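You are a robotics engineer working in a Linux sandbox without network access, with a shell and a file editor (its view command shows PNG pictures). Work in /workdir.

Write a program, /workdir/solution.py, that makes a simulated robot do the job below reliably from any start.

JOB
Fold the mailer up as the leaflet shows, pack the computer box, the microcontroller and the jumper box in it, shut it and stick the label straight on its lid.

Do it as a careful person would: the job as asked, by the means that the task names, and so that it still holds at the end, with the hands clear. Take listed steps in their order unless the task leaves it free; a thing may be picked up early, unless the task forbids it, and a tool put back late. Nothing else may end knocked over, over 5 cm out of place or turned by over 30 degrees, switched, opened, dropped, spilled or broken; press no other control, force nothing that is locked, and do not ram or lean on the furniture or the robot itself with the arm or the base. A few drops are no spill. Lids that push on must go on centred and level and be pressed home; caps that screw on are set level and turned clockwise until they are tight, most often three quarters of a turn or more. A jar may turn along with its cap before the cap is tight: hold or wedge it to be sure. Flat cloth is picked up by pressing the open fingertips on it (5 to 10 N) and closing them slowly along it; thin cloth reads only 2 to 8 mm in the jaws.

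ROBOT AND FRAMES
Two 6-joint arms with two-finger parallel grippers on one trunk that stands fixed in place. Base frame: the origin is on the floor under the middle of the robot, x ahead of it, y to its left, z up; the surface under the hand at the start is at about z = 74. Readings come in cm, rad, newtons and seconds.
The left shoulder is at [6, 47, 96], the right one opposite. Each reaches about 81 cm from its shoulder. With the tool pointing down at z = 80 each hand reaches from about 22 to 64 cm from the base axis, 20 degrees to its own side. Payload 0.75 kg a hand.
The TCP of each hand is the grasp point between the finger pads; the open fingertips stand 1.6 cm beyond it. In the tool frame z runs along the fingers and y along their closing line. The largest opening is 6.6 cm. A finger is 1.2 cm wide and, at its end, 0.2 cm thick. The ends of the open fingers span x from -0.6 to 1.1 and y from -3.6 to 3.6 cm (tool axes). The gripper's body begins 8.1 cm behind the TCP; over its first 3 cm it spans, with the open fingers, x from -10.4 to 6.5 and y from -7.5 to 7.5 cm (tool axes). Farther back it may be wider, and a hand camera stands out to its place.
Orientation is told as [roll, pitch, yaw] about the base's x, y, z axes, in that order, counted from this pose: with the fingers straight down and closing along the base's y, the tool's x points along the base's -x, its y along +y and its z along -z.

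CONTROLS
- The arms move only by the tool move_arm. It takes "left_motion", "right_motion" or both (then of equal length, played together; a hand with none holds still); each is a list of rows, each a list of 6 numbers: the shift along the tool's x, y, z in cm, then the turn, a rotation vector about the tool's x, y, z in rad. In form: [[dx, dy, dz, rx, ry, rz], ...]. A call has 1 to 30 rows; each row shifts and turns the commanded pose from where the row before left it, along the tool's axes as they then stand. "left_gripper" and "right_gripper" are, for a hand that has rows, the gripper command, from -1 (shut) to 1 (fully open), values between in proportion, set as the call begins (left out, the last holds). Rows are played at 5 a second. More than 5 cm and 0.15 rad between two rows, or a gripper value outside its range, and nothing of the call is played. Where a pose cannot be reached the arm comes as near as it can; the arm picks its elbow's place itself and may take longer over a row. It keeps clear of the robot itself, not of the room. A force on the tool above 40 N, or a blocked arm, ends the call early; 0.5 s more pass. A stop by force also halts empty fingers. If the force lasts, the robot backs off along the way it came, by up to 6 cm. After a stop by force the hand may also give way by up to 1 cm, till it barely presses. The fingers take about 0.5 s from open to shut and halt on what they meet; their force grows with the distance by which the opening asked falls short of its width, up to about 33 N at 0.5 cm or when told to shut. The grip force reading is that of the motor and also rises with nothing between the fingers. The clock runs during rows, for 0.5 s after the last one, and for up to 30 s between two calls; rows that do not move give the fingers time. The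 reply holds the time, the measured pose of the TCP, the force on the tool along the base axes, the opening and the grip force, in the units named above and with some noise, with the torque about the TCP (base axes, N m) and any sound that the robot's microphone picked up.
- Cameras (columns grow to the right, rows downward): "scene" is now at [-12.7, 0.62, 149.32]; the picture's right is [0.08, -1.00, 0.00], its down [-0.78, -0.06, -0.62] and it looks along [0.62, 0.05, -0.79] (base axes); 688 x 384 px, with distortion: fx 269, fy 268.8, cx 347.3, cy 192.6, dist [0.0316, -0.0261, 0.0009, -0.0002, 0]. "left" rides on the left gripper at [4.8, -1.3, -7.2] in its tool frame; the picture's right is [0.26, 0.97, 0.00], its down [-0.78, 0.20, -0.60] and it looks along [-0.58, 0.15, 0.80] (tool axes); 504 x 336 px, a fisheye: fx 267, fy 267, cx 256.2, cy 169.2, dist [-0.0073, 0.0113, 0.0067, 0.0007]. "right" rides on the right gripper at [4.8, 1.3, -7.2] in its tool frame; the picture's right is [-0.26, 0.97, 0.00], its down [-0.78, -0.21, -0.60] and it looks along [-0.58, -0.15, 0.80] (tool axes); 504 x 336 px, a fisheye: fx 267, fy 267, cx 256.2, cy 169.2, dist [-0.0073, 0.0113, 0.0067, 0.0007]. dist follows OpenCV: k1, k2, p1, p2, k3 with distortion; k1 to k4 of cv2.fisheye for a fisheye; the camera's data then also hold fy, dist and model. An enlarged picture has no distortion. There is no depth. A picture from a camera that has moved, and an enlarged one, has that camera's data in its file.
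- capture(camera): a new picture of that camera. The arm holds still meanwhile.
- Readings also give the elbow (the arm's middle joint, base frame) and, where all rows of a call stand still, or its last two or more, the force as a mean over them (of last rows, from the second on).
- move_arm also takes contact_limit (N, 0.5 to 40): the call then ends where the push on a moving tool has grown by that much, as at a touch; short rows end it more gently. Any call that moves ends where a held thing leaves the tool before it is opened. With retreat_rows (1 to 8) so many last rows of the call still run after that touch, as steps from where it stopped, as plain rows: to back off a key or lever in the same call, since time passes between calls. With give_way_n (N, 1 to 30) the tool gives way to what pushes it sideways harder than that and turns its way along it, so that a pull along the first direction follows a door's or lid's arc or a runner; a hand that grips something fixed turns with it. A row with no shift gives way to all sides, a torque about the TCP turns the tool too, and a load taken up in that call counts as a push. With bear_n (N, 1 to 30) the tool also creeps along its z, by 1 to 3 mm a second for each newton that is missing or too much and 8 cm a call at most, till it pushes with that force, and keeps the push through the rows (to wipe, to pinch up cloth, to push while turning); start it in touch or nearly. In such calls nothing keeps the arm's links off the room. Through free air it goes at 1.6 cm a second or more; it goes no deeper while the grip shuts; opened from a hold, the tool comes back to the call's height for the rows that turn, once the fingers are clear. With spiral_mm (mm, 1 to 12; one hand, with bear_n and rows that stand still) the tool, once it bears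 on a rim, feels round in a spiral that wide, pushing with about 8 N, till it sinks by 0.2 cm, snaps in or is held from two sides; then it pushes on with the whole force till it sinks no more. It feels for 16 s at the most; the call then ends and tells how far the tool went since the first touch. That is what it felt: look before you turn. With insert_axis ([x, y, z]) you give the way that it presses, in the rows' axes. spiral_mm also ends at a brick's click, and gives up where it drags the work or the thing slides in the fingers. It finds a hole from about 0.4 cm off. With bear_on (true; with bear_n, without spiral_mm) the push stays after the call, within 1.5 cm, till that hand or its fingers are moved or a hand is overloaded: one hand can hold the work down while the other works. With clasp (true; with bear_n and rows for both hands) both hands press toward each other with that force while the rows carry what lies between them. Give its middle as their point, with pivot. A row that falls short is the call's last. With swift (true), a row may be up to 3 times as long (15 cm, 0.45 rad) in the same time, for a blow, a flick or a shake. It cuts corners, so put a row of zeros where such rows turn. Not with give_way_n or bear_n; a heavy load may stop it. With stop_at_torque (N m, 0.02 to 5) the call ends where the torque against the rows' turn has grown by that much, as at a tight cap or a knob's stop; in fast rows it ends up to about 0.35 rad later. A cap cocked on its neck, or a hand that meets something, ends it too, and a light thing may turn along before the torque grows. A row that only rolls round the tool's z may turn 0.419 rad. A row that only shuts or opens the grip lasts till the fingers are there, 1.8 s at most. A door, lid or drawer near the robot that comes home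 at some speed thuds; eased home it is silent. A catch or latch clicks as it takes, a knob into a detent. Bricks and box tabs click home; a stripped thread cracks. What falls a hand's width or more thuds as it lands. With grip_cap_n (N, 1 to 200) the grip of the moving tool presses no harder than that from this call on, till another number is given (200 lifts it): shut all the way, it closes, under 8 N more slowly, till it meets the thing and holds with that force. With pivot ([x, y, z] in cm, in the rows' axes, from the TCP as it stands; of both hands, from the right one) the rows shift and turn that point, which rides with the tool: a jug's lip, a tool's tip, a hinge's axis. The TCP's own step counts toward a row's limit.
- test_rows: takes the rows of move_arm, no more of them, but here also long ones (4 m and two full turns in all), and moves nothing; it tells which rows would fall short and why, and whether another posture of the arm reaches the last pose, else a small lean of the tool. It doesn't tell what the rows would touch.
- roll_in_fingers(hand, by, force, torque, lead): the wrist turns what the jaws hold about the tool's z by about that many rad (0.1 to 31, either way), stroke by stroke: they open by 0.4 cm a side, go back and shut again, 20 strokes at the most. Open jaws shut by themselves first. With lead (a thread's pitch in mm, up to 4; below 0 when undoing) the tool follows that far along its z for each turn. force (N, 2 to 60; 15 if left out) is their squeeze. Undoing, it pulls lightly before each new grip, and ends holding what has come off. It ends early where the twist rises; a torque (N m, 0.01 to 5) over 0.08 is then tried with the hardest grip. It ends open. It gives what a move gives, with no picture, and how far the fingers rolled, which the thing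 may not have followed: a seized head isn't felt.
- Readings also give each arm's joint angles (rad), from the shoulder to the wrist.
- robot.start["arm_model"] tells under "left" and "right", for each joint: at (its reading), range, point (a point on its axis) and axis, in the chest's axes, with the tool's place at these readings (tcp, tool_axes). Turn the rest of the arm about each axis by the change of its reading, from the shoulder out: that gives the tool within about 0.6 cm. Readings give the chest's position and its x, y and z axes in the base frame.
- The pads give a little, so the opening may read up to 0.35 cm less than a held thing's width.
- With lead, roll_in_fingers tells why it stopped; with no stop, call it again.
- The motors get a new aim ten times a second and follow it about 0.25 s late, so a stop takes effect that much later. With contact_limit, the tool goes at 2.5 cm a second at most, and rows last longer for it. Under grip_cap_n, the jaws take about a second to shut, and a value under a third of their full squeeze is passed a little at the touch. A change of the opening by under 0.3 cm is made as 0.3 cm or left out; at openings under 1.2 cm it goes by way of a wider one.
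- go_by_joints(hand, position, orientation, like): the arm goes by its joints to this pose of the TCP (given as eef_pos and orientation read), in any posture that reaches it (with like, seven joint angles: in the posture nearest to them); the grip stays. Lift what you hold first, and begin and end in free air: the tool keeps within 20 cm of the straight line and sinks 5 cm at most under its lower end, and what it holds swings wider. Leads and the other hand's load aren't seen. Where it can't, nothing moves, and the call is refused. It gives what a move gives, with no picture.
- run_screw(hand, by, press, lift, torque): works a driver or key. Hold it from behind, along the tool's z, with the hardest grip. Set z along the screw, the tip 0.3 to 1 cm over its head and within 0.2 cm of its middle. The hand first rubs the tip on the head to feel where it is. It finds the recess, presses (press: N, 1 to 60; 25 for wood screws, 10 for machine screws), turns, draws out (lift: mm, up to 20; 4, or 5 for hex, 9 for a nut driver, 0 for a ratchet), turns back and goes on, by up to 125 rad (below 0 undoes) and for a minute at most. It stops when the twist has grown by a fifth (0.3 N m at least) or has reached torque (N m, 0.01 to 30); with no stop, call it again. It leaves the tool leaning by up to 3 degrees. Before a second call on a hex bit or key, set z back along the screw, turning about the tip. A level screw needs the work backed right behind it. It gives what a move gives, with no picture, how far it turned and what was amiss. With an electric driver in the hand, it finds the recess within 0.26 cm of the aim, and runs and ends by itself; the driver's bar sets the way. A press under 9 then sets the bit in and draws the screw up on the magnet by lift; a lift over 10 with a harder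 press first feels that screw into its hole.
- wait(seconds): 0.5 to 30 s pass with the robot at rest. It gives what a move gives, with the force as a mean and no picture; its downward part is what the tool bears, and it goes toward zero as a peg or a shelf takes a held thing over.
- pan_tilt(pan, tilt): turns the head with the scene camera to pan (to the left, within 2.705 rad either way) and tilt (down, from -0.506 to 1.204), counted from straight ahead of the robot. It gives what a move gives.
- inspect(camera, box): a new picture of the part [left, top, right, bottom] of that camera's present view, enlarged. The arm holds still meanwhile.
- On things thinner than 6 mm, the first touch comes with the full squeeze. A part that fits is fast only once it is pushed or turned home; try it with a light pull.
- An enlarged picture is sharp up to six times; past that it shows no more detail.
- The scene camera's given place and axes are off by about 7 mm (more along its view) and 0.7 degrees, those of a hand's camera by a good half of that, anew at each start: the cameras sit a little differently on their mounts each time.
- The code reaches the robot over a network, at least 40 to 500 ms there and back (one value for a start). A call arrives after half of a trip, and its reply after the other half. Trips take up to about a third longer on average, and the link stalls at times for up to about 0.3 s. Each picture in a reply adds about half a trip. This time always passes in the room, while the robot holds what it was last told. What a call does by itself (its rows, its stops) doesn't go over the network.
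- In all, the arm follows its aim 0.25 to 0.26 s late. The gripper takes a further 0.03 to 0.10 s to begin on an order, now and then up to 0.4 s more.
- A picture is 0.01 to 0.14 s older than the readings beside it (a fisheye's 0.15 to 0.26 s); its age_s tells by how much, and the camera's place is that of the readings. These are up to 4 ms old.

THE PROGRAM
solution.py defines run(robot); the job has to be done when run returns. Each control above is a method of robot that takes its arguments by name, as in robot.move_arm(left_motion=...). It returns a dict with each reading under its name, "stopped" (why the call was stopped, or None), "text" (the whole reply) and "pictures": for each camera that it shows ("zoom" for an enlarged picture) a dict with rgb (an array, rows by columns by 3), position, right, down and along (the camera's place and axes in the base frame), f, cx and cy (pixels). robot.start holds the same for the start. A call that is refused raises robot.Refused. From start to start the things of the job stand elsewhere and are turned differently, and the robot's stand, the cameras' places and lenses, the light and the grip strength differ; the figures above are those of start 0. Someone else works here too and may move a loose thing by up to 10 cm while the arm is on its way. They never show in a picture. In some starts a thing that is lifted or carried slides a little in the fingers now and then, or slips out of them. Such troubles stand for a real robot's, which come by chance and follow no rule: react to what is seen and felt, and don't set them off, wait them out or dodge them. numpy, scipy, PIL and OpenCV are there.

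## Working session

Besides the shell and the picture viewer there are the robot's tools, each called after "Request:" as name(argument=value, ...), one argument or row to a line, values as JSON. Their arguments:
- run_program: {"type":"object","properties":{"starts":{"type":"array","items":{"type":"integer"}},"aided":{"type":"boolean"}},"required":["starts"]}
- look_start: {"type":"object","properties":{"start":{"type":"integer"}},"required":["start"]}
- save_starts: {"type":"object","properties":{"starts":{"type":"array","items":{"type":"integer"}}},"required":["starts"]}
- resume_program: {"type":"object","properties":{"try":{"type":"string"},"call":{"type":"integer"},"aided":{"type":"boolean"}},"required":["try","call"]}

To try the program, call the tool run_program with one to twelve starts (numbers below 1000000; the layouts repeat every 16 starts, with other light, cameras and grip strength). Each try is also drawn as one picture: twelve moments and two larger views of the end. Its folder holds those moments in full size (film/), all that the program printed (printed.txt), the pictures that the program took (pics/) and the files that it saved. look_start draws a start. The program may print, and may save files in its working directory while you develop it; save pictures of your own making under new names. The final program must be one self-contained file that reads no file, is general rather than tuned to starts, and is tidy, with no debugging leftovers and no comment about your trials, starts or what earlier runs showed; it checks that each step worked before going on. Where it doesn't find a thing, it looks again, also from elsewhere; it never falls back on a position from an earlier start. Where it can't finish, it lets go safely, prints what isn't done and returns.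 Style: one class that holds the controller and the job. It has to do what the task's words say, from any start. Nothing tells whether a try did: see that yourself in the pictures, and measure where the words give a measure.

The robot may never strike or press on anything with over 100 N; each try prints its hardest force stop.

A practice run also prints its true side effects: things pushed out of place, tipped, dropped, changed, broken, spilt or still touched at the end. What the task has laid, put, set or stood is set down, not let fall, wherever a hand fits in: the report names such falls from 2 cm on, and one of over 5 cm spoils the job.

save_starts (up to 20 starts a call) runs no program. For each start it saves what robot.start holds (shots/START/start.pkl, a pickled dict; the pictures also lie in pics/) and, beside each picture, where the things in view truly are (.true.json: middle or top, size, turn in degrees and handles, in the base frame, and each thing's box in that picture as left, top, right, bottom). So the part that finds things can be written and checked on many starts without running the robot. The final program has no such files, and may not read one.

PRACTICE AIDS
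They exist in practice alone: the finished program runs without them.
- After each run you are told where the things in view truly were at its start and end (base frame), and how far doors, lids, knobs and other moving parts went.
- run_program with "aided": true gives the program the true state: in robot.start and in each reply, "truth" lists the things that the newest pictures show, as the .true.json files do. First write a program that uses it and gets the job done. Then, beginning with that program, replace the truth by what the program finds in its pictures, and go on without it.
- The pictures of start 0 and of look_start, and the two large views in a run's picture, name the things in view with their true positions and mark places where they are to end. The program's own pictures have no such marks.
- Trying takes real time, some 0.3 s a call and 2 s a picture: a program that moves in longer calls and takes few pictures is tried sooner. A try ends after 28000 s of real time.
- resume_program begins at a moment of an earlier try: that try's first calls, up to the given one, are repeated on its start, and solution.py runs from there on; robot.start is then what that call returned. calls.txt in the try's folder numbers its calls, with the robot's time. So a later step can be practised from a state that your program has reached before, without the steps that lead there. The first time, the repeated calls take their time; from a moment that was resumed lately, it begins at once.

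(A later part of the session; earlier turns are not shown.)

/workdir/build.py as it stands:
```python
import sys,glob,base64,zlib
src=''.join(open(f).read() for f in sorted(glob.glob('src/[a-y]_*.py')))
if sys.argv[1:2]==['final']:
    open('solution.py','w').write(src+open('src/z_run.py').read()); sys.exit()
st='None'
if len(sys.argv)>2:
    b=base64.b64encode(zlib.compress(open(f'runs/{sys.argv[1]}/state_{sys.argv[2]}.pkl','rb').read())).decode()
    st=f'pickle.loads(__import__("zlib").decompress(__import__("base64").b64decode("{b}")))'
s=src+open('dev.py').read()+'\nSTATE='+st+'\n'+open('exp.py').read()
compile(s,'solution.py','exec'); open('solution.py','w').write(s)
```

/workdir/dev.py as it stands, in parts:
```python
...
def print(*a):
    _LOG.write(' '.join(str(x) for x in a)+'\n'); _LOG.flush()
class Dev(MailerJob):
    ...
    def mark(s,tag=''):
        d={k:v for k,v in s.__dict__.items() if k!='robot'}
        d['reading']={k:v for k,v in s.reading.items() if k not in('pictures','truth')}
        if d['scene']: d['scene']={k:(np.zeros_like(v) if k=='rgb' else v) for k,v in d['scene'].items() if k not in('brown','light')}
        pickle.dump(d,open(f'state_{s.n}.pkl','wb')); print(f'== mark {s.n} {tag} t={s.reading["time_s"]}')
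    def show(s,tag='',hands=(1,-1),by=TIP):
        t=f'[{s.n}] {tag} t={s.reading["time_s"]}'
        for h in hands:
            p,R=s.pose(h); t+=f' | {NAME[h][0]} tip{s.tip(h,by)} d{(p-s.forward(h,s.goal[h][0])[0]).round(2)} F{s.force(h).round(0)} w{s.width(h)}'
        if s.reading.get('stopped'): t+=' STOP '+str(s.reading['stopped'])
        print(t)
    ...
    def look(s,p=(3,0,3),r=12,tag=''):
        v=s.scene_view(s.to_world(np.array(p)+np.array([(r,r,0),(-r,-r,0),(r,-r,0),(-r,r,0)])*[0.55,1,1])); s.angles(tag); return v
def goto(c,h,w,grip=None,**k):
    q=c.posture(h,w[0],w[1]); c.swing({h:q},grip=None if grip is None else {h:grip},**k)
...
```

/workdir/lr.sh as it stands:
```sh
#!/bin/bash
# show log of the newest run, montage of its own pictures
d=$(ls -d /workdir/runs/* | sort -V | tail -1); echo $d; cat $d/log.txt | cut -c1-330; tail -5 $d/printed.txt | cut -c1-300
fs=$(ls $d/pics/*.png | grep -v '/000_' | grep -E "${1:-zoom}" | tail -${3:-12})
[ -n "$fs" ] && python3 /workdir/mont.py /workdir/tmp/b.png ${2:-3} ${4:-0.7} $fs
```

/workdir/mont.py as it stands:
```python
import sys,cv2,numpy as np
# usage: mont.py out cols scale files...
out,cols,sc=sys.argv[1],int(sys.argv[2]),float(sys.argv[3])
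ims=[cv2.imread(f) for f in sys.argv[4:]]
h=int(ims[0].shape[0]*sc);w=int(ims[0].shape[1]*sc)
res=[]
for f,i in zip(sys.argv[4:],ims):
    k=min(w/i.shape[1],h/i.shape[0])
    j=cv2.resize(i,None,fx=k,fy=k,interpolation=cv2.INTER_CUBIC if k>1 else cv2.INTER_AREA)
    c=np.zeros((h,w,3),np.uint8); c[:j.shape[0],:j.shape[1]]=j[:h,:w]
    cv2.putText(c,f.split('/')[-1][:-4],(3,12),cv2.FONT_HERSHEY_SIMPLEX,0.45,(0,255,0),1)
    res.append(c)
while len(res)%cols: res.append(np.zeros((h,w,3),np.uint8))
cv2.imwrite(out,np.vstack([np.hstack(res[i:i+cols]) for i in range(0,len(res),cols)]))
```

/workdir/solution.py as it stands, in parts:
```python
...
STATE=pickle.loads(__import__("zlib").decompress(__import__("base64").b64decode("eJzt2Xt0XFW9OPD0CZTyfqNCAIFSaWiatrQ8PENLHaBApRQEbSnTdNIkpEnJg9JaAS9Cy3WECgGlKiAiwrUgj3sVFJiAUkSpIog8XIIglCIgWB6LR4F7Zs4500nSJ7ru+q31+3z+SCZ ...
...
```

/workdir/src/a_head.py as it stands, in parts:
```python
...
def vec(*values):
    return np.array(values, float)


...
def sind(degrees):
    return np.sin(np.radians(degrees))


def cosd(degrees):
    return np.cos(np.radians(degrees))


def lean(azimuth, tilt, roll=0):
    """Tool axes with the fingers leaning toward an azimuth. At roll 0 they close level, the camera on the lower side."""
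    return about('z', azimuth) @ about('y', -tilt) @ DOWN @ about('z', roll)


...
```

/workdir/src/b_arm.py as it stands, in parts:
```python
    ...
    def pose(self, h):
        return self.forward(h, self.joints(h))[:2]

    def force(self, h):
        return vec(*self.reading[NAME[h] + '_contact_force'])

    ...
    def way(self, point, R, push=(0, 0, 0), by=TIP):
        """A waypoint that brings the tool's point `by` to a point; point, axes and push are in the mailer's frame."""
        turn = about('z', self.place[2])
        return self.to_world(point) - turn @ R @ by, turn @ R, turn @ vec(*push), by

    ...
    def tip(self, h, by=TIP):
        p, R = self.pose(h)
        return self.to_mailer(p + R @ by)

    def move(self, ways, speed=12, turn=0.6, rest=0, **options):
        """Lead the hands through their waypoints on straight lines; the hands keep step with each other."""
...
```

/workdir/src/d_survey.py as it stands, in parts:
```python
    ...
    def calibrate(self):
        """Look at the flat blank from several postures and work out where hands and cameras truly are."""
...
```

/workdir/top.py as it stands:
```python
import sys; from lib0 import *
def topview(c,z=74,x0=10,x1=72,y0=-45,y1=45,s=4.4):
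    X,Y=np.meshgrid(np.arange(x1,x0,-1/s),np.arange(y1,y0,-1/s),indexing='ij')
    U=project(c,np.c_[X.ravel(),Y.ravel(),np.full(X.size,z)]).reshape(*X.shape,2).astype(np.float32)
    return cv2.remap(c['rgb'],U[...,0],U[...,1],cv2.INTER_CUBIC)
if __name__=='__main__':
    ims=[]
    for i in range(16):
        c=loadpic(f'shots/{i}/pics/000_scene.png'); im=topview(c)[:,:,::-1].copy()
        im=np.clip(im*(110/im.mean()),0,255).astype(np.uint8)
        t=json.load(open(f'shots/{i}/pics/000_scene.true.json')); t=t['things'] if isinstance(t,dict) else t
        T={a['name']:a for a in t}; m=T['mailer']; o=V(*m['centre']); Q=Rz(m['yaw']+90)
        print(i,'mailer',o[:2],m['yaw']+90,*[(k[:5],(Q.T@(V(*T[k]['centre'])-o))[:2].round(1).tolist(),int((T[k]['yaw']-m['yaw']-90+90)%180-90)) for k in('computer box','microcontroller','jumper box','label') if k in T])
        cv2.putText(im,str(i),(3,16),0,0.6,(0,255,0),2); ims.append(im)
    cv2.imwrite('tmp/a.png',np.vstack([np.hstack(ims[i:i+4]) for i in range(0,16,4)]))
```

View /workdir/tmp/a.png

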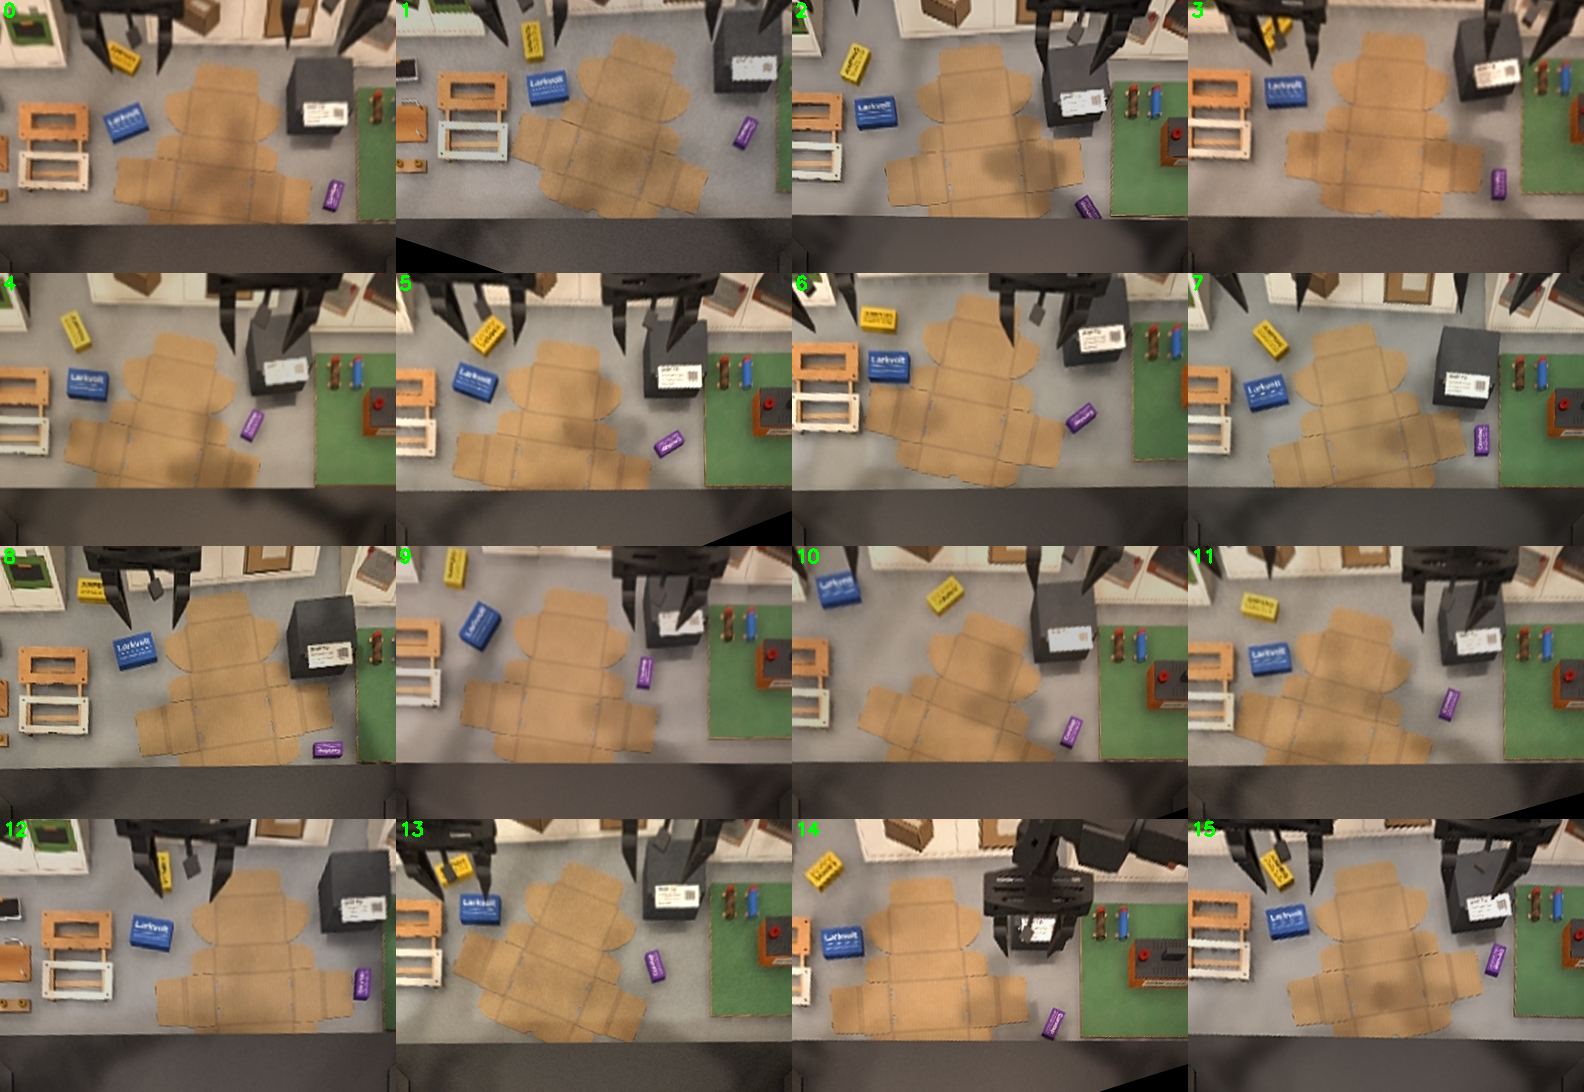

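```bash
cd /workdir; python3 top.py
```

```text
0 mailer [29.5 -3.5] -7.0 ('compu', [12.5, 21.2], -61) ('micro', [1.7, -27.1], -10) ('jumpe', [26.8, 23.7], 69) ('label', [14.3, -21.1], -82)
1 mailer [34.2 -3.4] -18.0 ('compu', [11.2, 18.2], -64) ('micro', [15.3, -27.0], -9) ('jumpe', [19.9, 24.5], 26) ('label', [23.0, -23.5], -71)
2 mailer [32.1  2.5] 8.0 ('compu', [15.8, 22.4], 89) ('micro', [-12.0, -21.9], 25) ('jumpe', [27.1, 25.6], -30) ('label', [7.2, -21.3], -90)
3 mailer [34.5 -0.3] -4.0 ('compu', [13.1, 22.9], -82) ('micro', [-3.4, -25.9], 5) ('jumpe', [26.5, 26.4], -34) ('label', [15.0, -22.0], -76)
4 mailer [28.7  8.8] -12.0 ('compu', [12.5, 19.8], -84) ('micro', [11.4, -18.5], -14) ('jumpe', [23.7, 24.9], 37) ('label', [19.2, -22.9], -71)
5 mailer [27.   8.5] -9.0 ('compu', [16.0, 19.7], 79) ('micro', [9.0, -25.3], -49) ('jumpe', [26.8, 18.3], -32) ('label', [18.7, -24.3], -80)
6 mailer [35.8  6.2] -12.0 ('compu', [9.1, 18.8], -80) ('micro', [6.4, -25.1], -41) ('jumpe', [18.6, 23.0], -84) ('label', [17.9, -25.2], -72)
7 mailer [30.6  3.9] 12.0 ('compu', [16.8, 19.5], -88) ('micro', [-3.2, -25.7], -11) ('jumpe', [28.3, 16.1], 30) ('label', [4.7, -22.1], 73)
8 mailer [32.7 -8.4] 8.0 ('compu', [18.1, 19.8], -85) ('micro', [-10.3, -19.7], 83) ('jumpe', [32.8, 26.5], 78) ('label', [5.7, -19.9], 87)
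9 mailer [32.7  7.8] -9.0 ('compu', [16.7, 20.6], -22) ('micro', [12.2, -17.8], 1) ('jumpe', [28.8, 28.0], 1) ('label', [18.6, -23.3], -76)
10 mailer [27.   6.2] -20.0 ('compu', [21.9, 35.4], -59) ('micro', [10.0, -23.7], -2) ('jumpe', [28.8, 12.9], -30) ('label', [23.8, -16.5], -65)
11 mailer [28.1 12.4] -15.0 ('compu', [12.8, 17.7], -68) ('micro', [13.2, -23.6], -5) ('jumpe', [23.4, 22.7], -89) ('label', [22.6, -25.7], -69)
12 mailer [ 30.  -12.3] 2.0 ('compu', [14.8, 22.4], 78) ('micro', [1.7, -24.0], -6) ('jumpe', [28.1, 19.6], 3) ('label', [12.8, -21.5], -89)
13 mailer [34.6 10.3] -22.0 ('compu', [10.2, 20.7], -70) ('micro', [12.6, -20.6], 39) ('jumpe', [16.1, 29.5], -45) ('label', [23.2, -20.0], -68)
14 mailer [29.9 13.1] 4.0 ('compu', [14.6, 18.2], -88) ('micro', [-6.5, -27.4], -28) ('jumpe', [30.8, 21.0], -50) ('label', [9.6, -25.0], 86)
15 mailer [33.6 -1.4] 11.0 ('compu', [18.0, 19.2], -90) ('micro', [1.5, -25.8], -27) ('jumpe', [29.8, 19.5], 24) ('label', [8.4, -23.0], 88)
```

```bash
cd /workdir; cat > exp.py <<'E'
def run(robot):
    c=Dev(robot,STATE)
    by=vec(0.35,3.45,1.5); R=lambda t,az=-90: lean(az,t,-90)
    z=-0.2
    W=lambda y,zz,t,F=0,x=9.2: c.way((x,y,z+zz),R(t),(0,-F,0),by)
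    def L(tag):
        c.show(tag,(1,),by); c.look((8,8,2),9)
    c.move({1:[W(13.3,1.6,20,3),W(13.3,1.6,45,3)]},speed=3,rest=1); L('leaned')
    c.move({1:[W(12.0,1.6,45,0)]},speed=3,rest=1); L('in 12')
    c.move({1:[W(10.5,1.0,50,0)]},speed=3,rest=1); L('in 10.5')
    c.move({1:[W(9.0,0.4,50,0)]},speed=3,rest=1); L('in 9')
    c.mark()
    c.move({1:[W(7.5,0.4,50,0)]},speed=3,rest=1); L('in 7.5')
    c.mark()
    for w in (20,40,60):
        c.move({1:[c.way((5.67+3.5*cosd(w),7.5,3.5*sind(w)),R(50),by=by)]},speed=4,rest=1); L('w %d'%w)
    c.mark()
E
python3 build.py 022_start3 40
```

```text
(no output)
```

Request:
resume_program(
  try="022_start3",
  call=40,
  aided=true,
)

```text
start 3: the program ran to its end; ended at 49 s after 16 calls; force stops 0; side effects: parcel right side is still touched; picture: runs/023_start3/film.png
truly, at the start (base frame, cm): mailer middle [34.5, -0.3, 74.1], turned -94.0 degrees; computer box middle [49.2, 21.6, 74.8], turned -86.0 degrees; mailer inside top [34.9, -0.3, 74.3], turned -94.0 degrees; microcontroller middle [29.3, -25.9, 74.8], turned 1.0 degrees; jumper box middle [62.8, 24.2, 74.8], turned -38.0 degrees; label middle [47.9, -23.3, 81.6], turned -80.0 degrees; mailer left wall top middle [35.7, 15.2, 74.1], turned to 0.0 degrees (shut 90.0, open 0.0); mailer left outer wall middle [35.4, 11.7, 74.1], turned to -0.0 degrees (shut 90.0, open 0.0); mailer left inner wall middle [35.9, 18.6, 74.1], turned to 0.0 degrees (shut 90.0, open 0.0); mailer left back ear middle [44.0, 10.0, 74.1], turned to 0.0 degrees (shut 90.0, open 0.0); mailer left front ear middle [26.7, 11.4, 74.1], turned to -0.0 degrees (shut 90.0, open 0.0); mailer right inner wall middle [33.1, -19.1, 74.1], turned to 0.0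 degrees (shut 90.0, open 0.0); mailer right wall top middle [33.4, -15.7, 74.1], turned to 0.0 degrees (shut 90.0, open 0.0); mailer right outer wall middle [33.6, -12.2, 74.1], turned to -0.0 degrees (shut 90.0, open 0.0); mailer left lid wing middle [52.7, 8.4, 74.1], turned to 0.0 degrees (shut 90.0, open 0.0); mailer back wall middle [43.3, -0.9, 74.1], turned to -0.0 degrees (shut 90.0, open 0.0)
truly, at the end (base frame, cm): mailer middle [34.6, -0.2, 74.1], turned -95.0 degrees; computer box middle [49.2, 21.6, 74.8], turned -86.0 degrees; mailer inside top [35.0, -0.3, 74.3], turned -95.0 degrees; microcontroller middle [29.3, -25.9, 74.8], turned 1.0 degrees; jumper box middle [62.8, 24.2, 74.8], turned -38.0 degrees; label middle [47.9, -23.3, 81.6], turned -80.0 degrees; mailer right outer wall middle [33.7, -12.2, 74.1], turned to -0.1 degrees (shut 90.0, open 0.0); mailer right wall top middle [33.4, -15.7, 74.1], turned to 0.8 degrees (shut 90.0, open 0.0); mailer right inner wall middle [33.1, -19.1, 74.2], turned to -0.0 degrees (shut 90.0, open 0.0); mailer left back ear middle [44.1, 10.0, 74.3], turned to 2.6 degrees (shut 90.0, open 0.0); mailer right back ear middle [42.4, -11.9, 74.2], turned to 0.3 degrees (shut 90.0, open 0.0); mailer right front ear middle [25.1, -10.5, 74.2], turned to 0.3 degrees (shut 90.0, open 0.0); mailer back wall middle [43.4, -0.9, 74.2], turned to 0.0 degrees (shut 90.0, open 0.0); mailer left outer wall middle [35.5, 11.7, 74.2], turned to -0.0 degrees (shut 90.0, open 0.0); mailer left lid wing middle [52.8, 8.4, 74.2], turned to 0.0 degrees (shut 90.0, open 0.0); mailer left wall top middle [35.8, 15.2, 74.2], turned to -0.0 degrees (shut 90.0, open 0.0)
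truly, parts that move: mailer left wall top turns from 90 (shut) to 0 (open) degrees: 0 at the start, 0 to 0 on the way, -0 at the end; mailer left outer wall turns from 90 (shut) to 0 (open) degrees: -0 at the start, -0 to -0 on the way, -0 at the end; mailer left inner wall turns from 90 (shut) to 0 (open) degrees: 0 at the start, 0 to 0 on the way, -0 at the end; mailer left back ear turns from 90 (shut) to 0 (open) degrees: 0 at the start, 0 to 13.8 on the way, 2.6 at the end; mailer left front ear turns from 90 (shut) to 0 (open) degrees: -0 at the start, -0 to -0 on the way, -0 at the end; mailer right inner wall turns from 90 (shut) to 0 (open) degrees: 0 at the start, 0 to 0 on the way, -0 at the end; mailer right wall top turns from 90 (shut) to 0 (open) degrees: 0 at the start, 0 to 0.8 on the way, 0.8 at the end; mailer right outer wall turns from 90 (shut) to 0 (open) degrees: -0 at the start, -0.1 to -0 on the way, -0.1 at the end
```

```bash
cd /workdir; ./lr.sh zoom 3 9 0.7
```

```text
/workdir/runs/023_start3
[41] leaned t=39.7 | l tip[ 8.77 12.69  1.43] d[-0.49 -0.58  0.02] F[ 1. -1.  2.] w6.6
   [42]  mailer [34.6, -0.2, 74.1] -5.0 0 {'Lback ear': 3.1, 'Rwall top': 0.8}
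[43] in 12 t=41.1 | l tip[ 9.08 11.94  1.26] d[-0.11 -0.05 -0.15] F[-5.  3.  2.] w6.6
   [44]  mailer [34.6, -0.2, 74.1] -5.0 0 {'Lback ear': 3.1, 'Rwall top': 0.8}
[45] in 10.5 t=42.6 | l tip[ 9.07 10.45  0.63] d[-0.11 -0.06 -0.18] F[-4.  2.  4.] w6.6
   [46]  mailer [34.6, -0.2, 74.1] -5.0 0 {'Lback ear': 3.1, 'Rwall top': 0.8}
[47] in 9 t=44.0 | l tip[9.29 8.98 0.23] d[ 0.09 -0.02  0.03] F[-5.  3.  3.] w6.6
   [48]  mailer [34.6, -0.2, 74.1] -5.0 0 {'Lback ear': 2.4, 'Rwall top': 0.8}
== mark 48  t=44.0
[49] in 7.5 t=45.5 | l tip[9.6  8.28 0.09] d[ 0.49  0.73 -0.11] F[-7.  8.  6.] w6.6
   [50]  mailer [34.6, -0.2, 74.1] -5.0 0 {'Lback ear': 2.6, 'Rwall top': 0.8}
== mark 50  t=45.5
[51] w 20 t=46.8 | l tip[8.76 7.47 1.06] d[-0.2  -0.03 -0.14] F[ 5. -3. -4.] w6.6
   [52]  mailer [34.6, -0.2, 74.1] -5.0 0 {'Lback ear': 2.6, 'Rwall top': 0.8}
[53] w 40 t=48.0 | l tip[8.34 7.58 2.23] d[ 0.01  0.07 -0.02] F[ 5. -3. -4.] w6.6
   [54]  mailer [34.6, -0.2, 74.1] -5.0 0 {'Lback ear': 2.6, 'Rwall top': 0.8}
[55] w 60 t=49.3 | l tip[7.33 7.5  2.85] d[-0.08  0.   -0.18] F[ 6. -3. -4.] w6.6
   [56]  mailer [34.6, -0.2, 74.1] -5.0 0 {'Lback ear': 2.6, 'Rwall top': 0.8}
== mark 56  t=49.3
```

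View /workdir/tmp/b.png

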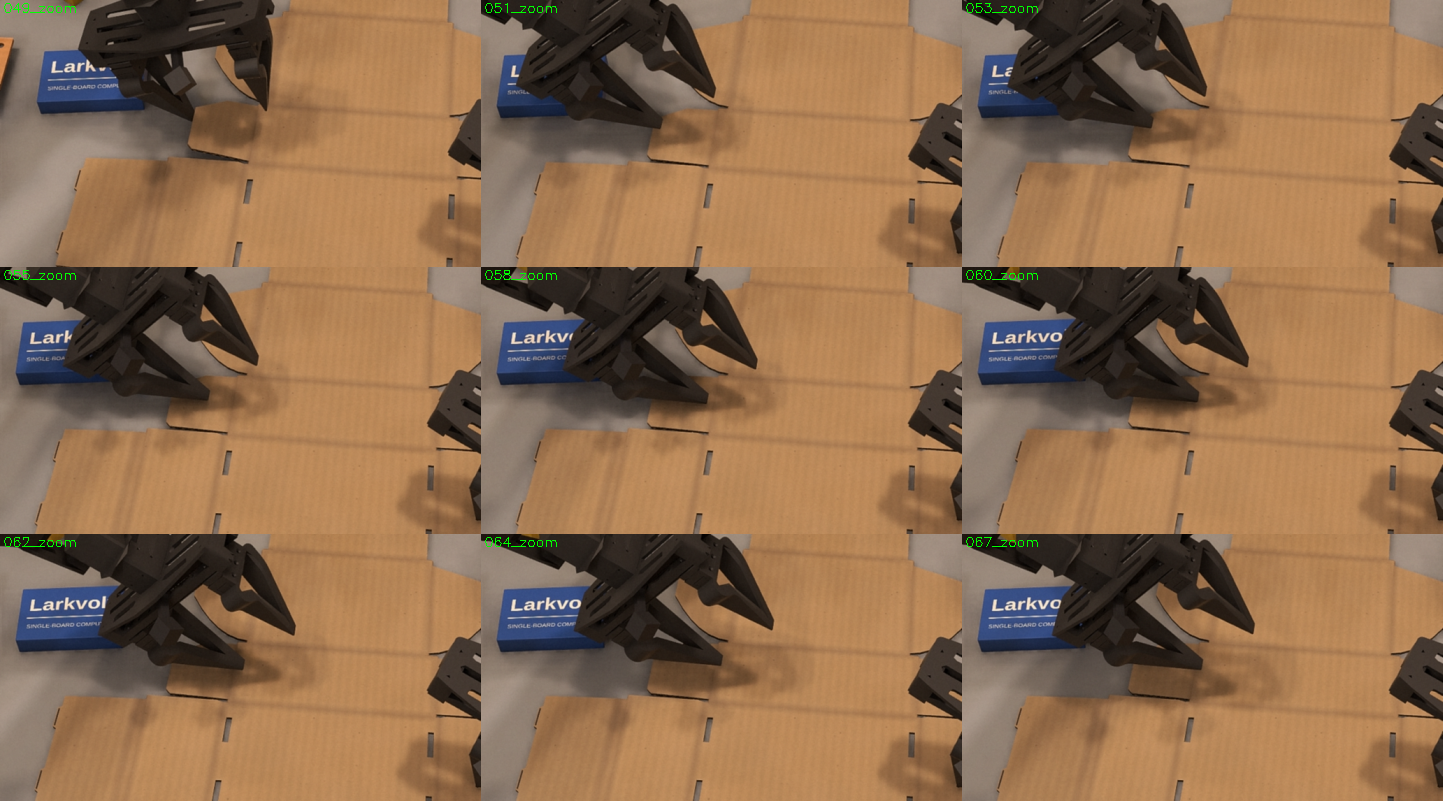

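```bash
cd /workdir; cat > exp.py <<'E'
def pin(c,h,x,y,F=20,tilt=25):
    R=lean(90*-h,tilt,0)
    goto(c,h,c.way((x,y,5),R),grip=6.6)
    c.move({h:[c.way((x,y,1),R),c.way((x,y,0.3),R,(0,0,-F))]},speed=6,rest=1)
def prise(c,h,E,L,tilt,name,F=6,top=30):
    n=vec(0,h,0); E=vec(*E,0); up=vec(0,0,1); by=vec(0.35,3.45*h,1.5); R=lean(-90*h,tilt,-90*h)
    c.move({h:[c.way(c.tip(h,by)*[1,1,0]+4*up,c.pose(h)[1] if False else R,by=by),c.way(E+0.7*n+3*up,R,by=by)]},grip={h:6.6})
    c.move({h:[c.way(E+0.7*n+0.5*up,R,by=by),c.way(E+0.7*n-0.3*up,R,(0,0,-3),by)]},speed=4,rest=1)
    z=c.tip(h,by)[2]; f=c.force(h)
    W=lambda d,a,F=0: c.way(E-L*n+(L+d)*(cosd(a)*n+sind(a)*up)+(z+0.05)*up,R,-F*(cosd(a)*n+sind(a)*up),by)
    c.move({h:[W(0.7,0),W(-0.15,0)]},speed=3,rest=1); s=c.tip(h,by)
    c.move({h:[W(-0.15,0,F)]},speed=3,rest=1); p=c.tip(h,by)
    out=[]
    for a in (top/3,top):
        c.move({h:[W(-0.15,b,F) for b in np.linspace(a/3,a,3)]},speed=3,rest=1); c.look((0,12,2),12); out.append(c.T['mailer '+name]['now'])
    c.move({h:[W(1.5,top)]},speed=5,rest=1); c.look((0,12,2),12); out.append(c.T['mailer '+name]['now'])
    print('RESULT',name,'tilt',tilt,'z',round(z,2),f,'skim',s-E,'push',p-E,'angles',out)
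def run(robot):
    c=Dev(robot,STATE); c.calibrate(); c.mark(); print(c.place)
    k=int(np.argmin([abs(c.place[1]-y) for y in (-0.3,2.5,-12.3,7.8)]))
    tilts=np.roll([10,20,30,45],k)
    pin(c,-1,0,-3)
    goto(c,1,c.way((6,14,6),lean(-90,20,-90)))
    prise(c,1,(8.5,13.65),5.15,tilts[0],'left back ear')
    prise(c,1,(-7.5,13.65),5.15,tilts[1],'left front ear')
    prise(c,1,(0,21.95),13.1,tilts[2],'left outer wall',top=15)
    prise(c,1,(18.5,13.0),5.36,tilts[3],'left lid wing')
E
python3 build.py
```

```text
(no output)
```

Request:
run_program(
  starts=[3,2,12,9],
  aided=true,
)

```text
start 3: the program ran to its end; ended at 76 s after 66 calls; force stops 1, the hardest at 40 N; side effects: parcel is still touched; picture: runs/024_start3/film.png
truly, at the start (base frame, cm): mailer middle [34.5, -0.3, 74.1], turned -94.0 degrees; computer box middle [49.2, 21.6, 74.8], turned -86.0 degrees; mailer inside top [34.9, -0.3, 74.3], turned -94.0 degrees; microcontroller middle [29.3, -25.9, 74.8], turned 1.0 degrees; jumper box middle [62.8, 24.2, 74.8], turned -38.0 degrees; label middle [47.9, -23.3, 81.6], turned -80.0 degrees; mailer left wall top middle [35.7, 15.2, 74.1], turned to 0.0 degrees (shut 90.0, open 0.0); mailer left outer wall middle [35.4, 11.7, 74.1], turned to -0.0 degrees (shut 90.0, open 0.0); mailer left inner wall middle [35.9, 18.6, 74.1], turned to 0.0 degrees (shut 90.0, open 0.0); mailer left back ear middle [44.0, 10.0, 74.1], turned to 0.0 degrees (shut 90.0, open 0.0); mailer left front ear middle [26.7, 11.4, 74.1], turned to -0.0 degrees (shut 90.0, open 0.0); mailer right inner wall middle [33.1, -19.1, 74.1], turned to 0.0 degrees (shut 90.0, open 0.0); mailer right wall top middle [33.4, -15.7, 74.1], turned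 to 0.0 degrees (shut 90.0, open 0.0); mailer right outer wall middle [33.6, -12.2, 74.1], turned to -0.0 degrees (shut 90.0, open 0.0); mailer left lid wing middle [52.7, 8.4, 74.1], turned to 0.0 degrees (shut 90.0, open 0.0); mailer back wall middle [43.3, -0.9, 74.1], turned to -0.0 degrees (shut 90.0, open 0.0)
truly, at the end (base frame, cm): mailer middle [34.2, -1.4, 74.1], turned -95.0 degrees; computer box middle [49.2, 21.6, 74.8], turned -86.0 degrees; mailer inside top [34.6, -1.4, 74.3], turned -95.0 degrees; microcontroller middle [29.3, -25.9, 74.8], turned 1.0 degrees; jumper box middle [62.8, 24.2, 74.8], turned -38.0 degrees; label middle [47.9, -23.3, 81.6], turned -80.0 degrees; mailer left lid wing middle [52.5, 7.0, 74.2], turned to 0.8 degrees (shut 90.0, open 0.0); mailer back wall middle [42.9, -2.2, 74.2], turned to 0.0 degrees (shut 90.0, open 0.0); mailer right outer wall middle [33.0, -13.3, 74.2], turned to 0.0 degrees (shut 90.0, open 0.0); mailer front wall middle [25.4, -0.5, 74.2], turned to 0.0 degrees (shut 90.0, open 0.0); mailer right back ear middle [41.8, -13.1, 74.2], turned to 0.0 degrees (shut 90.0, open 0.0); mailer right front ear middle [24.5, -11.5, 74.2], turned to 0.0 degrees (shut 90.0, open 0.0); mailer left back ear middle [43.8, 8.8, 74.2], turned to 0.5 degrees (shut 90.0, open 0.0); mailer right wall top middle [32.7, -16.8, 74.2], turned to -0.0 degrees (shut 90.0, open 0.0); mailer left outer wall middle [35.3, 10.6, 74.2], turned to 0.0 degrees (shut 90.0, open 0.0); mailer lid middle [51.5, -3.0, 74.2], turned to -0.0 degrees (shut 90.0, open 0.0)
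truly, parts that move: mailer left wall top turns from 90 (shut) to 0 (open) degrees: 0 at the start, 0 to 0 on the way, -0 at the end; mailer left outer wall turns from 90 (shut) to 0 (open) degrees: -0 at the start, -0 to 0.1 on the way, 0 at the end; mailer left inner wall turns from 90 (shut) to 0 (open) degrees: 0 at the start, 0 to 0 on the way, 0 at the end; mailer left back ear turns from 90 (shut) to 0 (open) degrees: 0 at the start, 0 to 7.1 on the way, 0.5 at the end; mailer left front ear turns from 90 (shut) to 0 (open) degrees: -0 at the start, -0 to -0 on the way, 0 at the end; mailer right inner wall turns from 90 (shut) to 0 (open) degrees: 0 at the start, 0 to 0 on the way, -0 at the end; mailer right wall top turns from 90 (shut) to 0 (open) degrees: 0 at the start, 0 to 0 on the way, -0 at the end; mailer right outer wall turns from 90 (shut) to 0 (open) degrees: -0 at the start, -0 to -0 on the way, 0 at the end

start 2: the program ran to its end; ended at 79 s after 66 calls; force stops 1, the hardest at 40 N; side effects: parcel is still touched; picture: runs/024_start2/film.png
truly, at the start (base frame, cm): mailer middle [32.1, 2.5, 74.1], turned -82.0 degrees; computer box middle [44.6, 26.9, 74.8], turned -83.0 degrees; mailer inside top [32.5, 2.5, 74.3], turned -82.0 degrees; microcontroller middle [23.3, -20.9, 74.8], turned 33.0 degrees; jumper box middle [55.4, 31.6, 74.8], turned -22.0 degrees; label middle [42.2, -17.6, 81.6], turned -82.0 degrees; mailer right outer wall middle [33.7, -9.4, 74.1], turned to -0.0 degrees (shut 90.0, open 0.0); mailer right wall top middle [34.2, -12.9, 74.1], turned to 0.0 degrees (shut 90.0, open 0.0); mailer right inner wall middle [34.7, -16.3, 74.1], turned to 0.0 degrees (shut 90.0, open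 0.0); mailer left lid wing middle [48.0, 14.8, 74.1], turned to 0.0 degrees (shut 90.0, open 0.0); mailer left back ear middle [39.2, 14.5, 74.1], turned to 0.0 degrees (shut 90.0, open 0.0); mailer right front ear middle [25.0, -9.6, 74.1], turned to -0.0 degrees (shut 90.0, open 0.0); mailer right back ear middle [42.2, -7.2, 74.1], turned to 0.0 degrees (shut 90.0, open 0.0); label feeder middle [48.2, -16.7, 77.7], turned -82.0 degrees; mailer left inner wall middle [29.5, 21.2, 74.1], turned to 0.0 degrees (shut 90.0, open 0.0); brown spacer sheet middle [44.5, 42.0, 75.4], turned -91.0 degrees
truly, at the end (base frame, cm): mailer middle [32.2, 2.6, 74.1], turned -82.0 degrees; computer box middle [44.6, 26.9, 74.8], turned -83.0 degrees; mailer inside top [32.6, 2.6, 74.3], turned -82.0 degrees; microcontroller middle [23.3, -20.9, 74.8], turned 33.0 degrees; jumper box middle [55.4, 31.6, 74.8], turned -22.0 degrees; label middle [42.2, -17.6, 81.6], turned -82.0 degrees; mailer left lid wing middle [48.2, 14.8, 74.2], turned to 0.0 degrees (shut 90.0, open 0.0); mailer right outer wall middle [33.8, -9.3, 74.2], turned to 0.0 degrees (shut 90.0, open 0.0); mailer back wall middle [40.9, 3.7, 74.1], turned to 0.0 degrees (shut 90.0, open 0.0); mailer front wall middle [23.5, 1.4, 74.2], turned to 0.0 degrees (shut 90.0, open 0.0); mailer right back ear middle [42.2, -7.2, 74.2], turned to 0.0 degrees (shut 90.0, open 0.0); mailer right front ear middle [25.1, -9.5, 74.2], turned to 0.0 degrees (shut 90.0, open 0.0); mailer right wall top middle [34.3, -12.8, 74.2], turned to -0.0 degrees (shut 90.0, open 0.0); mailer left back ear middle [39.3, 14.6, 74.1], turned to 0.0 degrees (shut 90.0, open 0.0); mailer lid middle [49.5, 4.9, 74.1], turned to -0.0 degrees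 (shut 90.0, open 0.0); mailer right inner wall middle [34.7, -16.2, 74.2], turned to -0.0 degrees (shut 90.0, open 0.0)
truly, parts that move: mailer right outer wall turns from 90 (shut) to 0 (open) degrees: -0 at the start, -0 to -0 on the way, 0 at the end; mailer right wall top turns from 90 (shut) to 0 (open) degrees: 0 at the start, 0 to 0 on the way, -0 at the end; mailer right inner wall turns from 90 (shut) to 0 (open) degrees: 0 at the start, 0 to 0 on the way, -0 at the end; mailer left lid wing turns from 90 (shut) to 0 (open) degrees: 0 at the start, 0 to 0 on the way, 0 at the end; mailer left back ear turns from 90 (shut) to 0 (open) degrees: 0 at the start, 0 to 0 on the way, 0 at the end; mailer right front ear turns from 90 (shut) to 0 (open) degrees: -0 at the start, -0 to -0 on the way, 0 at the end; mailer right back ear turns from 90 (shut) to 0 (open) degrees: 0 at the start, 0 to 0 on the way, 0 at the end; mailer left inner wall turns from 90 (shut) to 0 (open) degrees: 0 at the start, 0 to 0 on the way, -0 at the end

start 12: the program crashed; ended at 71 s after 58 calls; force stops 1, the hardest at 41 N; side effects: none; picture: runs/024_start12/film.png
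truly, at the start (base frame, cm): mailer middle [30.0, -12.3, 74.1], turned -88.0 degrees; computer box middle [44.0, 10.6, 74.8], turned -100.0 degrees; mailer inside top [30.4, -12.3, 74.3], turned -88.0 degrees; microcontroller middle [32.5, -36.2, 74.8], turned -4.0 degrees; jumper box middle [57.4, 8.3, 74.8], turned -175.0 degrees; label middle [43.5, -33.3, 81.6], turned -87.0 degrees; label feeder middle [49.6, -32.9, 77.7], turned -87.0 degrees; scorched cell middle [47.0, -45.1, 75.9], turned -90.0 degrees; red thumb nut middle [37.5, -52.8, 79.3], turned -90.0 degrees; cell middle [47.0, -50.1, 75.9], turned -90.0 degrees; mailer left wall top middle [29.3, 3.2, 74.1], turned to 0.0 degrees (shut 90.0, open 0.0); mailer left outer wall middle [29.5, -0.3, 74.1], turned to -0.0 degrees (shut 90.0, open 0.0); mailer left inner wall middle [29.2, 6.6, 74.1], turned to 0.0 degrees (shut 90.0, open 0.0); mailer right inner wall middle [30.8, -31.2, 74.1], turned to 0.0 degrees (shut 90.0, open 0.0); mailer right back ear middle [39.1, -22.9, 74.1], turned to 0.0 degrees (shut 90.0, open 0.0); mailer right lid wing middle [47.9, -21.6, 74.1], turned to 0.0 degrees (shut 90.0, open 0.0)
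truly, at the end (base frame, cm): mailer middle [29.7, -13.2, 74.1], turned -87.0 degrees; computer box middle [44.0, 10.6, 74.8], turned -100.0 degrees; mailer inside top [30.1, -13.1, 74.3], turned -87.0 degrees; microcontroller middle [32.5, -36.7, 74.8], turned -2.0 degrees; jumper box middle [57.4, 8.3, 74.8], turned -175.0 degrees; mailer left lid wing middle [46.7, -2.2, 74.1], turned to 0.0 degrees (shut 90.0, open 0.0); mailer back wall middle [38.5, -12.7, 74.1], turned to 0.0 degrees (shut 90.0, open 0.0); mailer right outer wall middle [30.4, -25.1, 74.2], turned to 0.1 degrees (shut 90.0, open 0.0); mailer front wall middle [21.0, -13.6, 74.2], turned to 0.0 degrees (shut 90.0, open 0.0); mailer left back ear middle [37.8, -1.7, 74.1], turned to 0.0 degrees (shut 90.0, open 0.0); mailer right back ear middle [39.0, -23.7, 74.2], turned to 0.0 degrees (shut 90.0, open 0.0); mailer right front ear middle [21.7, -24.6, 74.2], turned to 0.0 degrees (shut 90.0, open 0.0); mailer lid middle [47.2, -12.2, 74.1], turned to -0.0 degrees (shut 90.0, open 0.0); mailer right wall top middle [30.5, -28.6, 74.2], turned to -0.0 degrees (shut 90.0, open 0.0); mailer tuck flap middle [55.4, -11.8, 74.1], turned to 0.0 degrees (shut 90.0, open 0.0); mailer left outer wall middle [29.1, -1.2, 74.2], turned to 0.0 degrees (shut 90.0, open 0.0)
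truly, parts that move: mailer left wall top turns from 90 (shut) to 0 (open) degrees: 0 at the start, 0 to 0 on the way, 0 at the end; mailer left outer wall turns from 90 (shut) to 0 (open) degrees: -0 at the start, -0 to -0 on the way, 0 at the end; mailer left inner wall turns from 90 (shut) to 0 (open) degrees: 0 at the start, 0 to 0 on the way, 0 at the end; mailer right inner wall turns from 90 (shut) to 0 (open) degrees: 0 at the start, 0 to 0 on the way, -0 at the end; mailer right back ear turns from 90 (shut) to 0 (open) degrees: 0 at the start, 0 to 0 on the way, 0 at the end; mailer right lid wing turns from 90 (shut) to 0 (open) degrees: 0 at the start, 0 to 0 on the way, 0 at the end; mailer right wall top turns from 90 (shut) to 0 (open) degrees: 0 at the start, 0 to 0 on the way, -0 at the end; mailer right outer wall turns from 90 (shut) to 0 (open) degrees: -0 at the start, -0 to 0.1 on the way, 0.1 at the end
Traceback (most recent call last):
  File "solution.py", line 533, in run
    prise(c,1,(18.5,13.0),5.36,tilts[3],'left lid wing')
    ~~~~~^^^^^^^^^^^^^^^^^^^^^^^^^^^^^^^^^^^^^^^^^^^^^^^
  File "solution.py", line 517, in prise
    c.move({h:[W(0.7,0),W(-0.15,0)]},speed=3,rest=1); s=c.tip(h,by)
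    ~~~~~~^^^^^^^^^^^^^^^^^^^^^^^^^^^^^^^^^^^^^^^^^^
  File "solution.py", line 225, in move
    raise Setback(f'the {NAME[h]} hand cannot reach {(a + (b - a) * t).round(1)}')
<run_path>.Setback: the left hand cannot reach [48.4  1.3 73.9]

start 9: the program ran to its end; ended at 84 s after 66 calls; force stops 1, the hardest at 42 N; side effects: parcel is still touched; picture: runs/024_start9/film.png
truly, at the start (base frame, cm): mailer middle [32.7, 7.8, 74.1], turned -99.0 degrees; computer box middle [52.4, 25.5, 74.8], turned -31.0 degrees; mailer inside top [33.1, 7.7, 74.3], turned -99.0 degrees; microcontroller middle [42.0, -11.7, 74.8], turned -8.0 degrees; jumper box middle [65.5, 31.0, 74.8], turned -8.0 degrees; label middle [47.4, -18.1, 81.6], turned -85.0 degrees; mailer right inner wall middle [29.9, -10.9, 74.1], turned to 0.0 degrees (shut 90.0, open 0.0); mailer right wall top middle [30.4, -7.5, 74.1], turned to 0.0 degrees (shut 90.0, open 0.0); mailer right outer wall middle [30.9, -4.1, 74.1], turned to -0.0 degrees (shut 90.0, open 0.0); mailer right back ear middle [39.6, -4.4, 74.1], turned to 0.0 degrees (shut 90.0, open 0.0); mailer right front ear middle [22.5, -1.8, 74.1], turned to -0.0 degrees (shut 90.0, open 0.0); mailer right lid wing middle [48.5, -4.7, 74.1], turned to 0.0 degrees (shut 90.0, open 0.0); label feeder middle [53.5, -17.5, 77.7], turned -85.0 degrees; mailer back wall middle [41.4, 6.5, 74.1], turned to -0.0 degrees (shut 90.0, open 0.0); mailer front wall middle [24.0, 9.1, 74.1], turned to 0.0 degrees (shut 90.0, open 0.0); mailer lid middle [49.9, 5.2, 74.1], turned to -0.0 degrees (shut 90.0, open 0.0)
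truly, at the end (base frame, cm): mailer middle [32.8, 7.9, 74.1], turned -98.0 degrees; computer box middle [52.4, 25.5, 74.8], turned -31.0 degrees; mailer inside top [33.2, 7.8, 74.3], turned -98.0 degrees; microcontroller middle [42.0, -11.7, 74.8], turned -8.0 degrees; jumper box middle [65.5, 31.0, 74.8], turned -8.0 degrees; label middle [47.4, -18.1, 81.6], turned -85.0 degrees; mailer left lid wing middle [51.5, 15.5, 74.2], turned to 0.1 degrees (shut 90.0, open 0.0); mailer right outer wall middle [31.2, -4.0, 74.2], turned to 0.0 degrees (shut 90.0, open 0.0); mailer front wall middle [24.1, 9.1, 74.2], turned to 0.0 degrees (shut 90.0, open 0.0); mailer back wall middle [41.5, 6.7, 74.1], turned to 0.0 degrees (shut 90.0, open 0.0); mailer right back ear middle [39.9, -4.2, 74.2], turned to 0.0 degrees (shut 90.0, open 0.0); mailer right front ear middle [22.7, -1.8, 74.2], turned to 0.0 degrees (shut 90.0, open 0.0); mailer right wall top middle [30.7, -7.4, 74.2], turned to -0.0 degrees (shut 90.0, open 0.0); mailer left back ear middle [42.9, 17.6, 74.5], turned to 7.9 degrees (shut 90.0, open 0.0); mailer lid middle [50.1, 5.5, 74.1], turned to -0.0 degrees (shut 90.0, open 0.0); mailer tuck flap middle [58.3, 4.4, 74.1], turned to 0.0 degrees (shut 90.0, open 0.0)
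truly, parts that move: mailer right inner wall turns from 90 (shut) to 0 (open) degrees: 0 at the start, 0 to 0 on the way, -0 at the end; mailer right wall top turns from 90 (shut) to 0 (open) degrees: 0 at the start, 0 to 0 on the way, -0 at the end; mailer right outer wall turns from 90 (shut) to 0 (open) degrees: -0 at the start, -0 to -0 on the way, 0 at the end; mailer right back ear turns from 90 (shut) to 0 (open) degrees: 0 at the start, 0 to 0 on the way, 0 at the end; mailer right front ear turns from 90 (shut) to 0 (open) degrees: -0 at the start, -0 to -0 on the way, 0 at the end; mailer right lid wing turns from 90 (shut) to 0 (open) degrees: 0 at the start, 0 to 0 on the way, 0 at the end; mailer back wall turns from 90 (shut) to 0 (open) degrees: -0 at the start, -0 to -0 on the way, 0 at the end; mailer front wall turns from 90 (shut) to 0 (open) degrees: 0 at the start, 0 to 0 on the way, 0 at the end
```

```bash
cd /workdir; for d in runs/024*; do echo $d; grep -E "RESULT|NOTE" $d/log.txt | cut -c1-200; tail -2 $d/printed.txt; done
```

```text
runs/024_start12
   NOTE 25 ['stopped in row 9 (right hand): the force on the tool passed its limit at 41 N (the readings are from after the stop); the commanded pose is now the measured one']
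RESULT left back ear tilt 30 z -0.13 [-0.9  3.5  6.9] skim [-0.01  0.19  0.05] push [ 0.08 -0.15  0.3 ] angles [-0.0, -0.0, -0.0]
RESULT left front ear tilt 45 z 0.04 [-3.3 12.1 14.7] skim [0.04 0.03 0.2 ] push [-0.37 -0.56  0.48] angles [0.0, 0.0, 0.0]
RESULT left outer wall tilt 10 z -0.06 [-1.   2.8 12.9] skim [-0.04 -0.07  0.07] push [-0.37 -0.9   0.28] angles [-0.0, -0.0, -0.0]
    raise Setback(f'the {NAME[h]} hand cannot reach {(a + (b - a) * t).round(1)}')
<run_path>.Setback: the left hand cannot reach [48.4  1.3 73.9]
runs/024_start2
   NOTE 29 ['stopped in row 3 (right hand): the force on the tool passed its limit at 40 N (the readings are from after the stop); the commanded pose is now the measured one']
RESULT left back ear tilt 45 z -0.05 [-9.9 12.3 21.6] skim [-0.21  0.76  0.05] push [-0.58 -1.11  0.68] angles [0.0, 0.0, 0.0]
RESULT left front ear tilt 10 z 0.15 [ 0.7 -0.6  1.4] skim [ 0.38 -0.28  0.97] push [ 0.31 -0.99  1.16] angles [-0.0, -0.0, -0.0]
RESULT left outer wall tilt 20 z 0.16 [-1.1  0.6  2.3] skim [ 0.26 -0.2   0.87] push [ 0.16 -0.92  1.03] angles [0.1, 0.1, 0.1]
RESULT left lid wing tilt 30 z 0.38 [-1.9  0.1  2.6] skim [ 0.3  -0.31  1.53] push [-0.67 -1.53  1.58] angles [0.0, 0.0, 0.0]
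runs/024_start3
   NOTE 25 ['stopped in row 9 (right hand): the force on the tool passed its limit at 40 N (the readings are from after the stop); the commanded pose is now the measured one']
RESULT left back ear tilt 10 z -0.05 [-4.8  4.4 18.7] skim [-0.07  0.89 -0.06] push [-0.04  0.18  0.01] angles [7.1, 0.5, 0.5]
RESULT left front ear tilt 20 z 0.05 [-3.7 10.7 28.3] skim [-0.11  0.9   0.  ] push [-0.09  0.86  0.03] angles [-0.0, -0.0, -0.0]
RESULT left outer wall tilt 30 z 0.08 [-13.2  14.9  30.8] skim [-0.11  1.21  0.06] push [-0.04  1.22  0.09] angles [0.0, 0.0, 0.0]
RESULT left lid wing tilt 45 z -0.07 [-16.6  12.4  20.1] skim [ 0.38  0.91 -0.01] push [0.43 0.26 0.02] angles [1.4, 0.8, 0.8]
runs/024_start9
RESULT left back ear tilt 20 z 0.03 [-5.9  5.1 14.2] skim [-0.16  0.32 -0.01] push [-0.1   0.3   0.07] angles [6.7, 26.6, 7.9]
   NOTE 40 ['stopped in row 3 (right hand): the force on the tool passed its limit at 42 N (the readings are from after the stop); the commanded pose is now the measured one']
RESULT left front ear tilt 30 z 0.03 [-3.5  7.9 20.1] skim [-0.03  0.62  0.08] push [-0.12  0.25  0.03] angles [0.5, 0.5, 0.5]
RESULT left outer wall tilt 45 z 0.12 [-4.3  3.4  8.9] skim [ 0.01 -0.2   0.57] push [-0.24 -1.11  0.69] angles [0.0, 0.0, 0.0]
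RESULT left lid wing tilt 10 z -0.02 [ 4.8 -1.8  8.8] skim [ 0.26 -0.17  0.72] push [-0.53 -2.54  0.69] angles [0.1, 0.1, 0.1]
```

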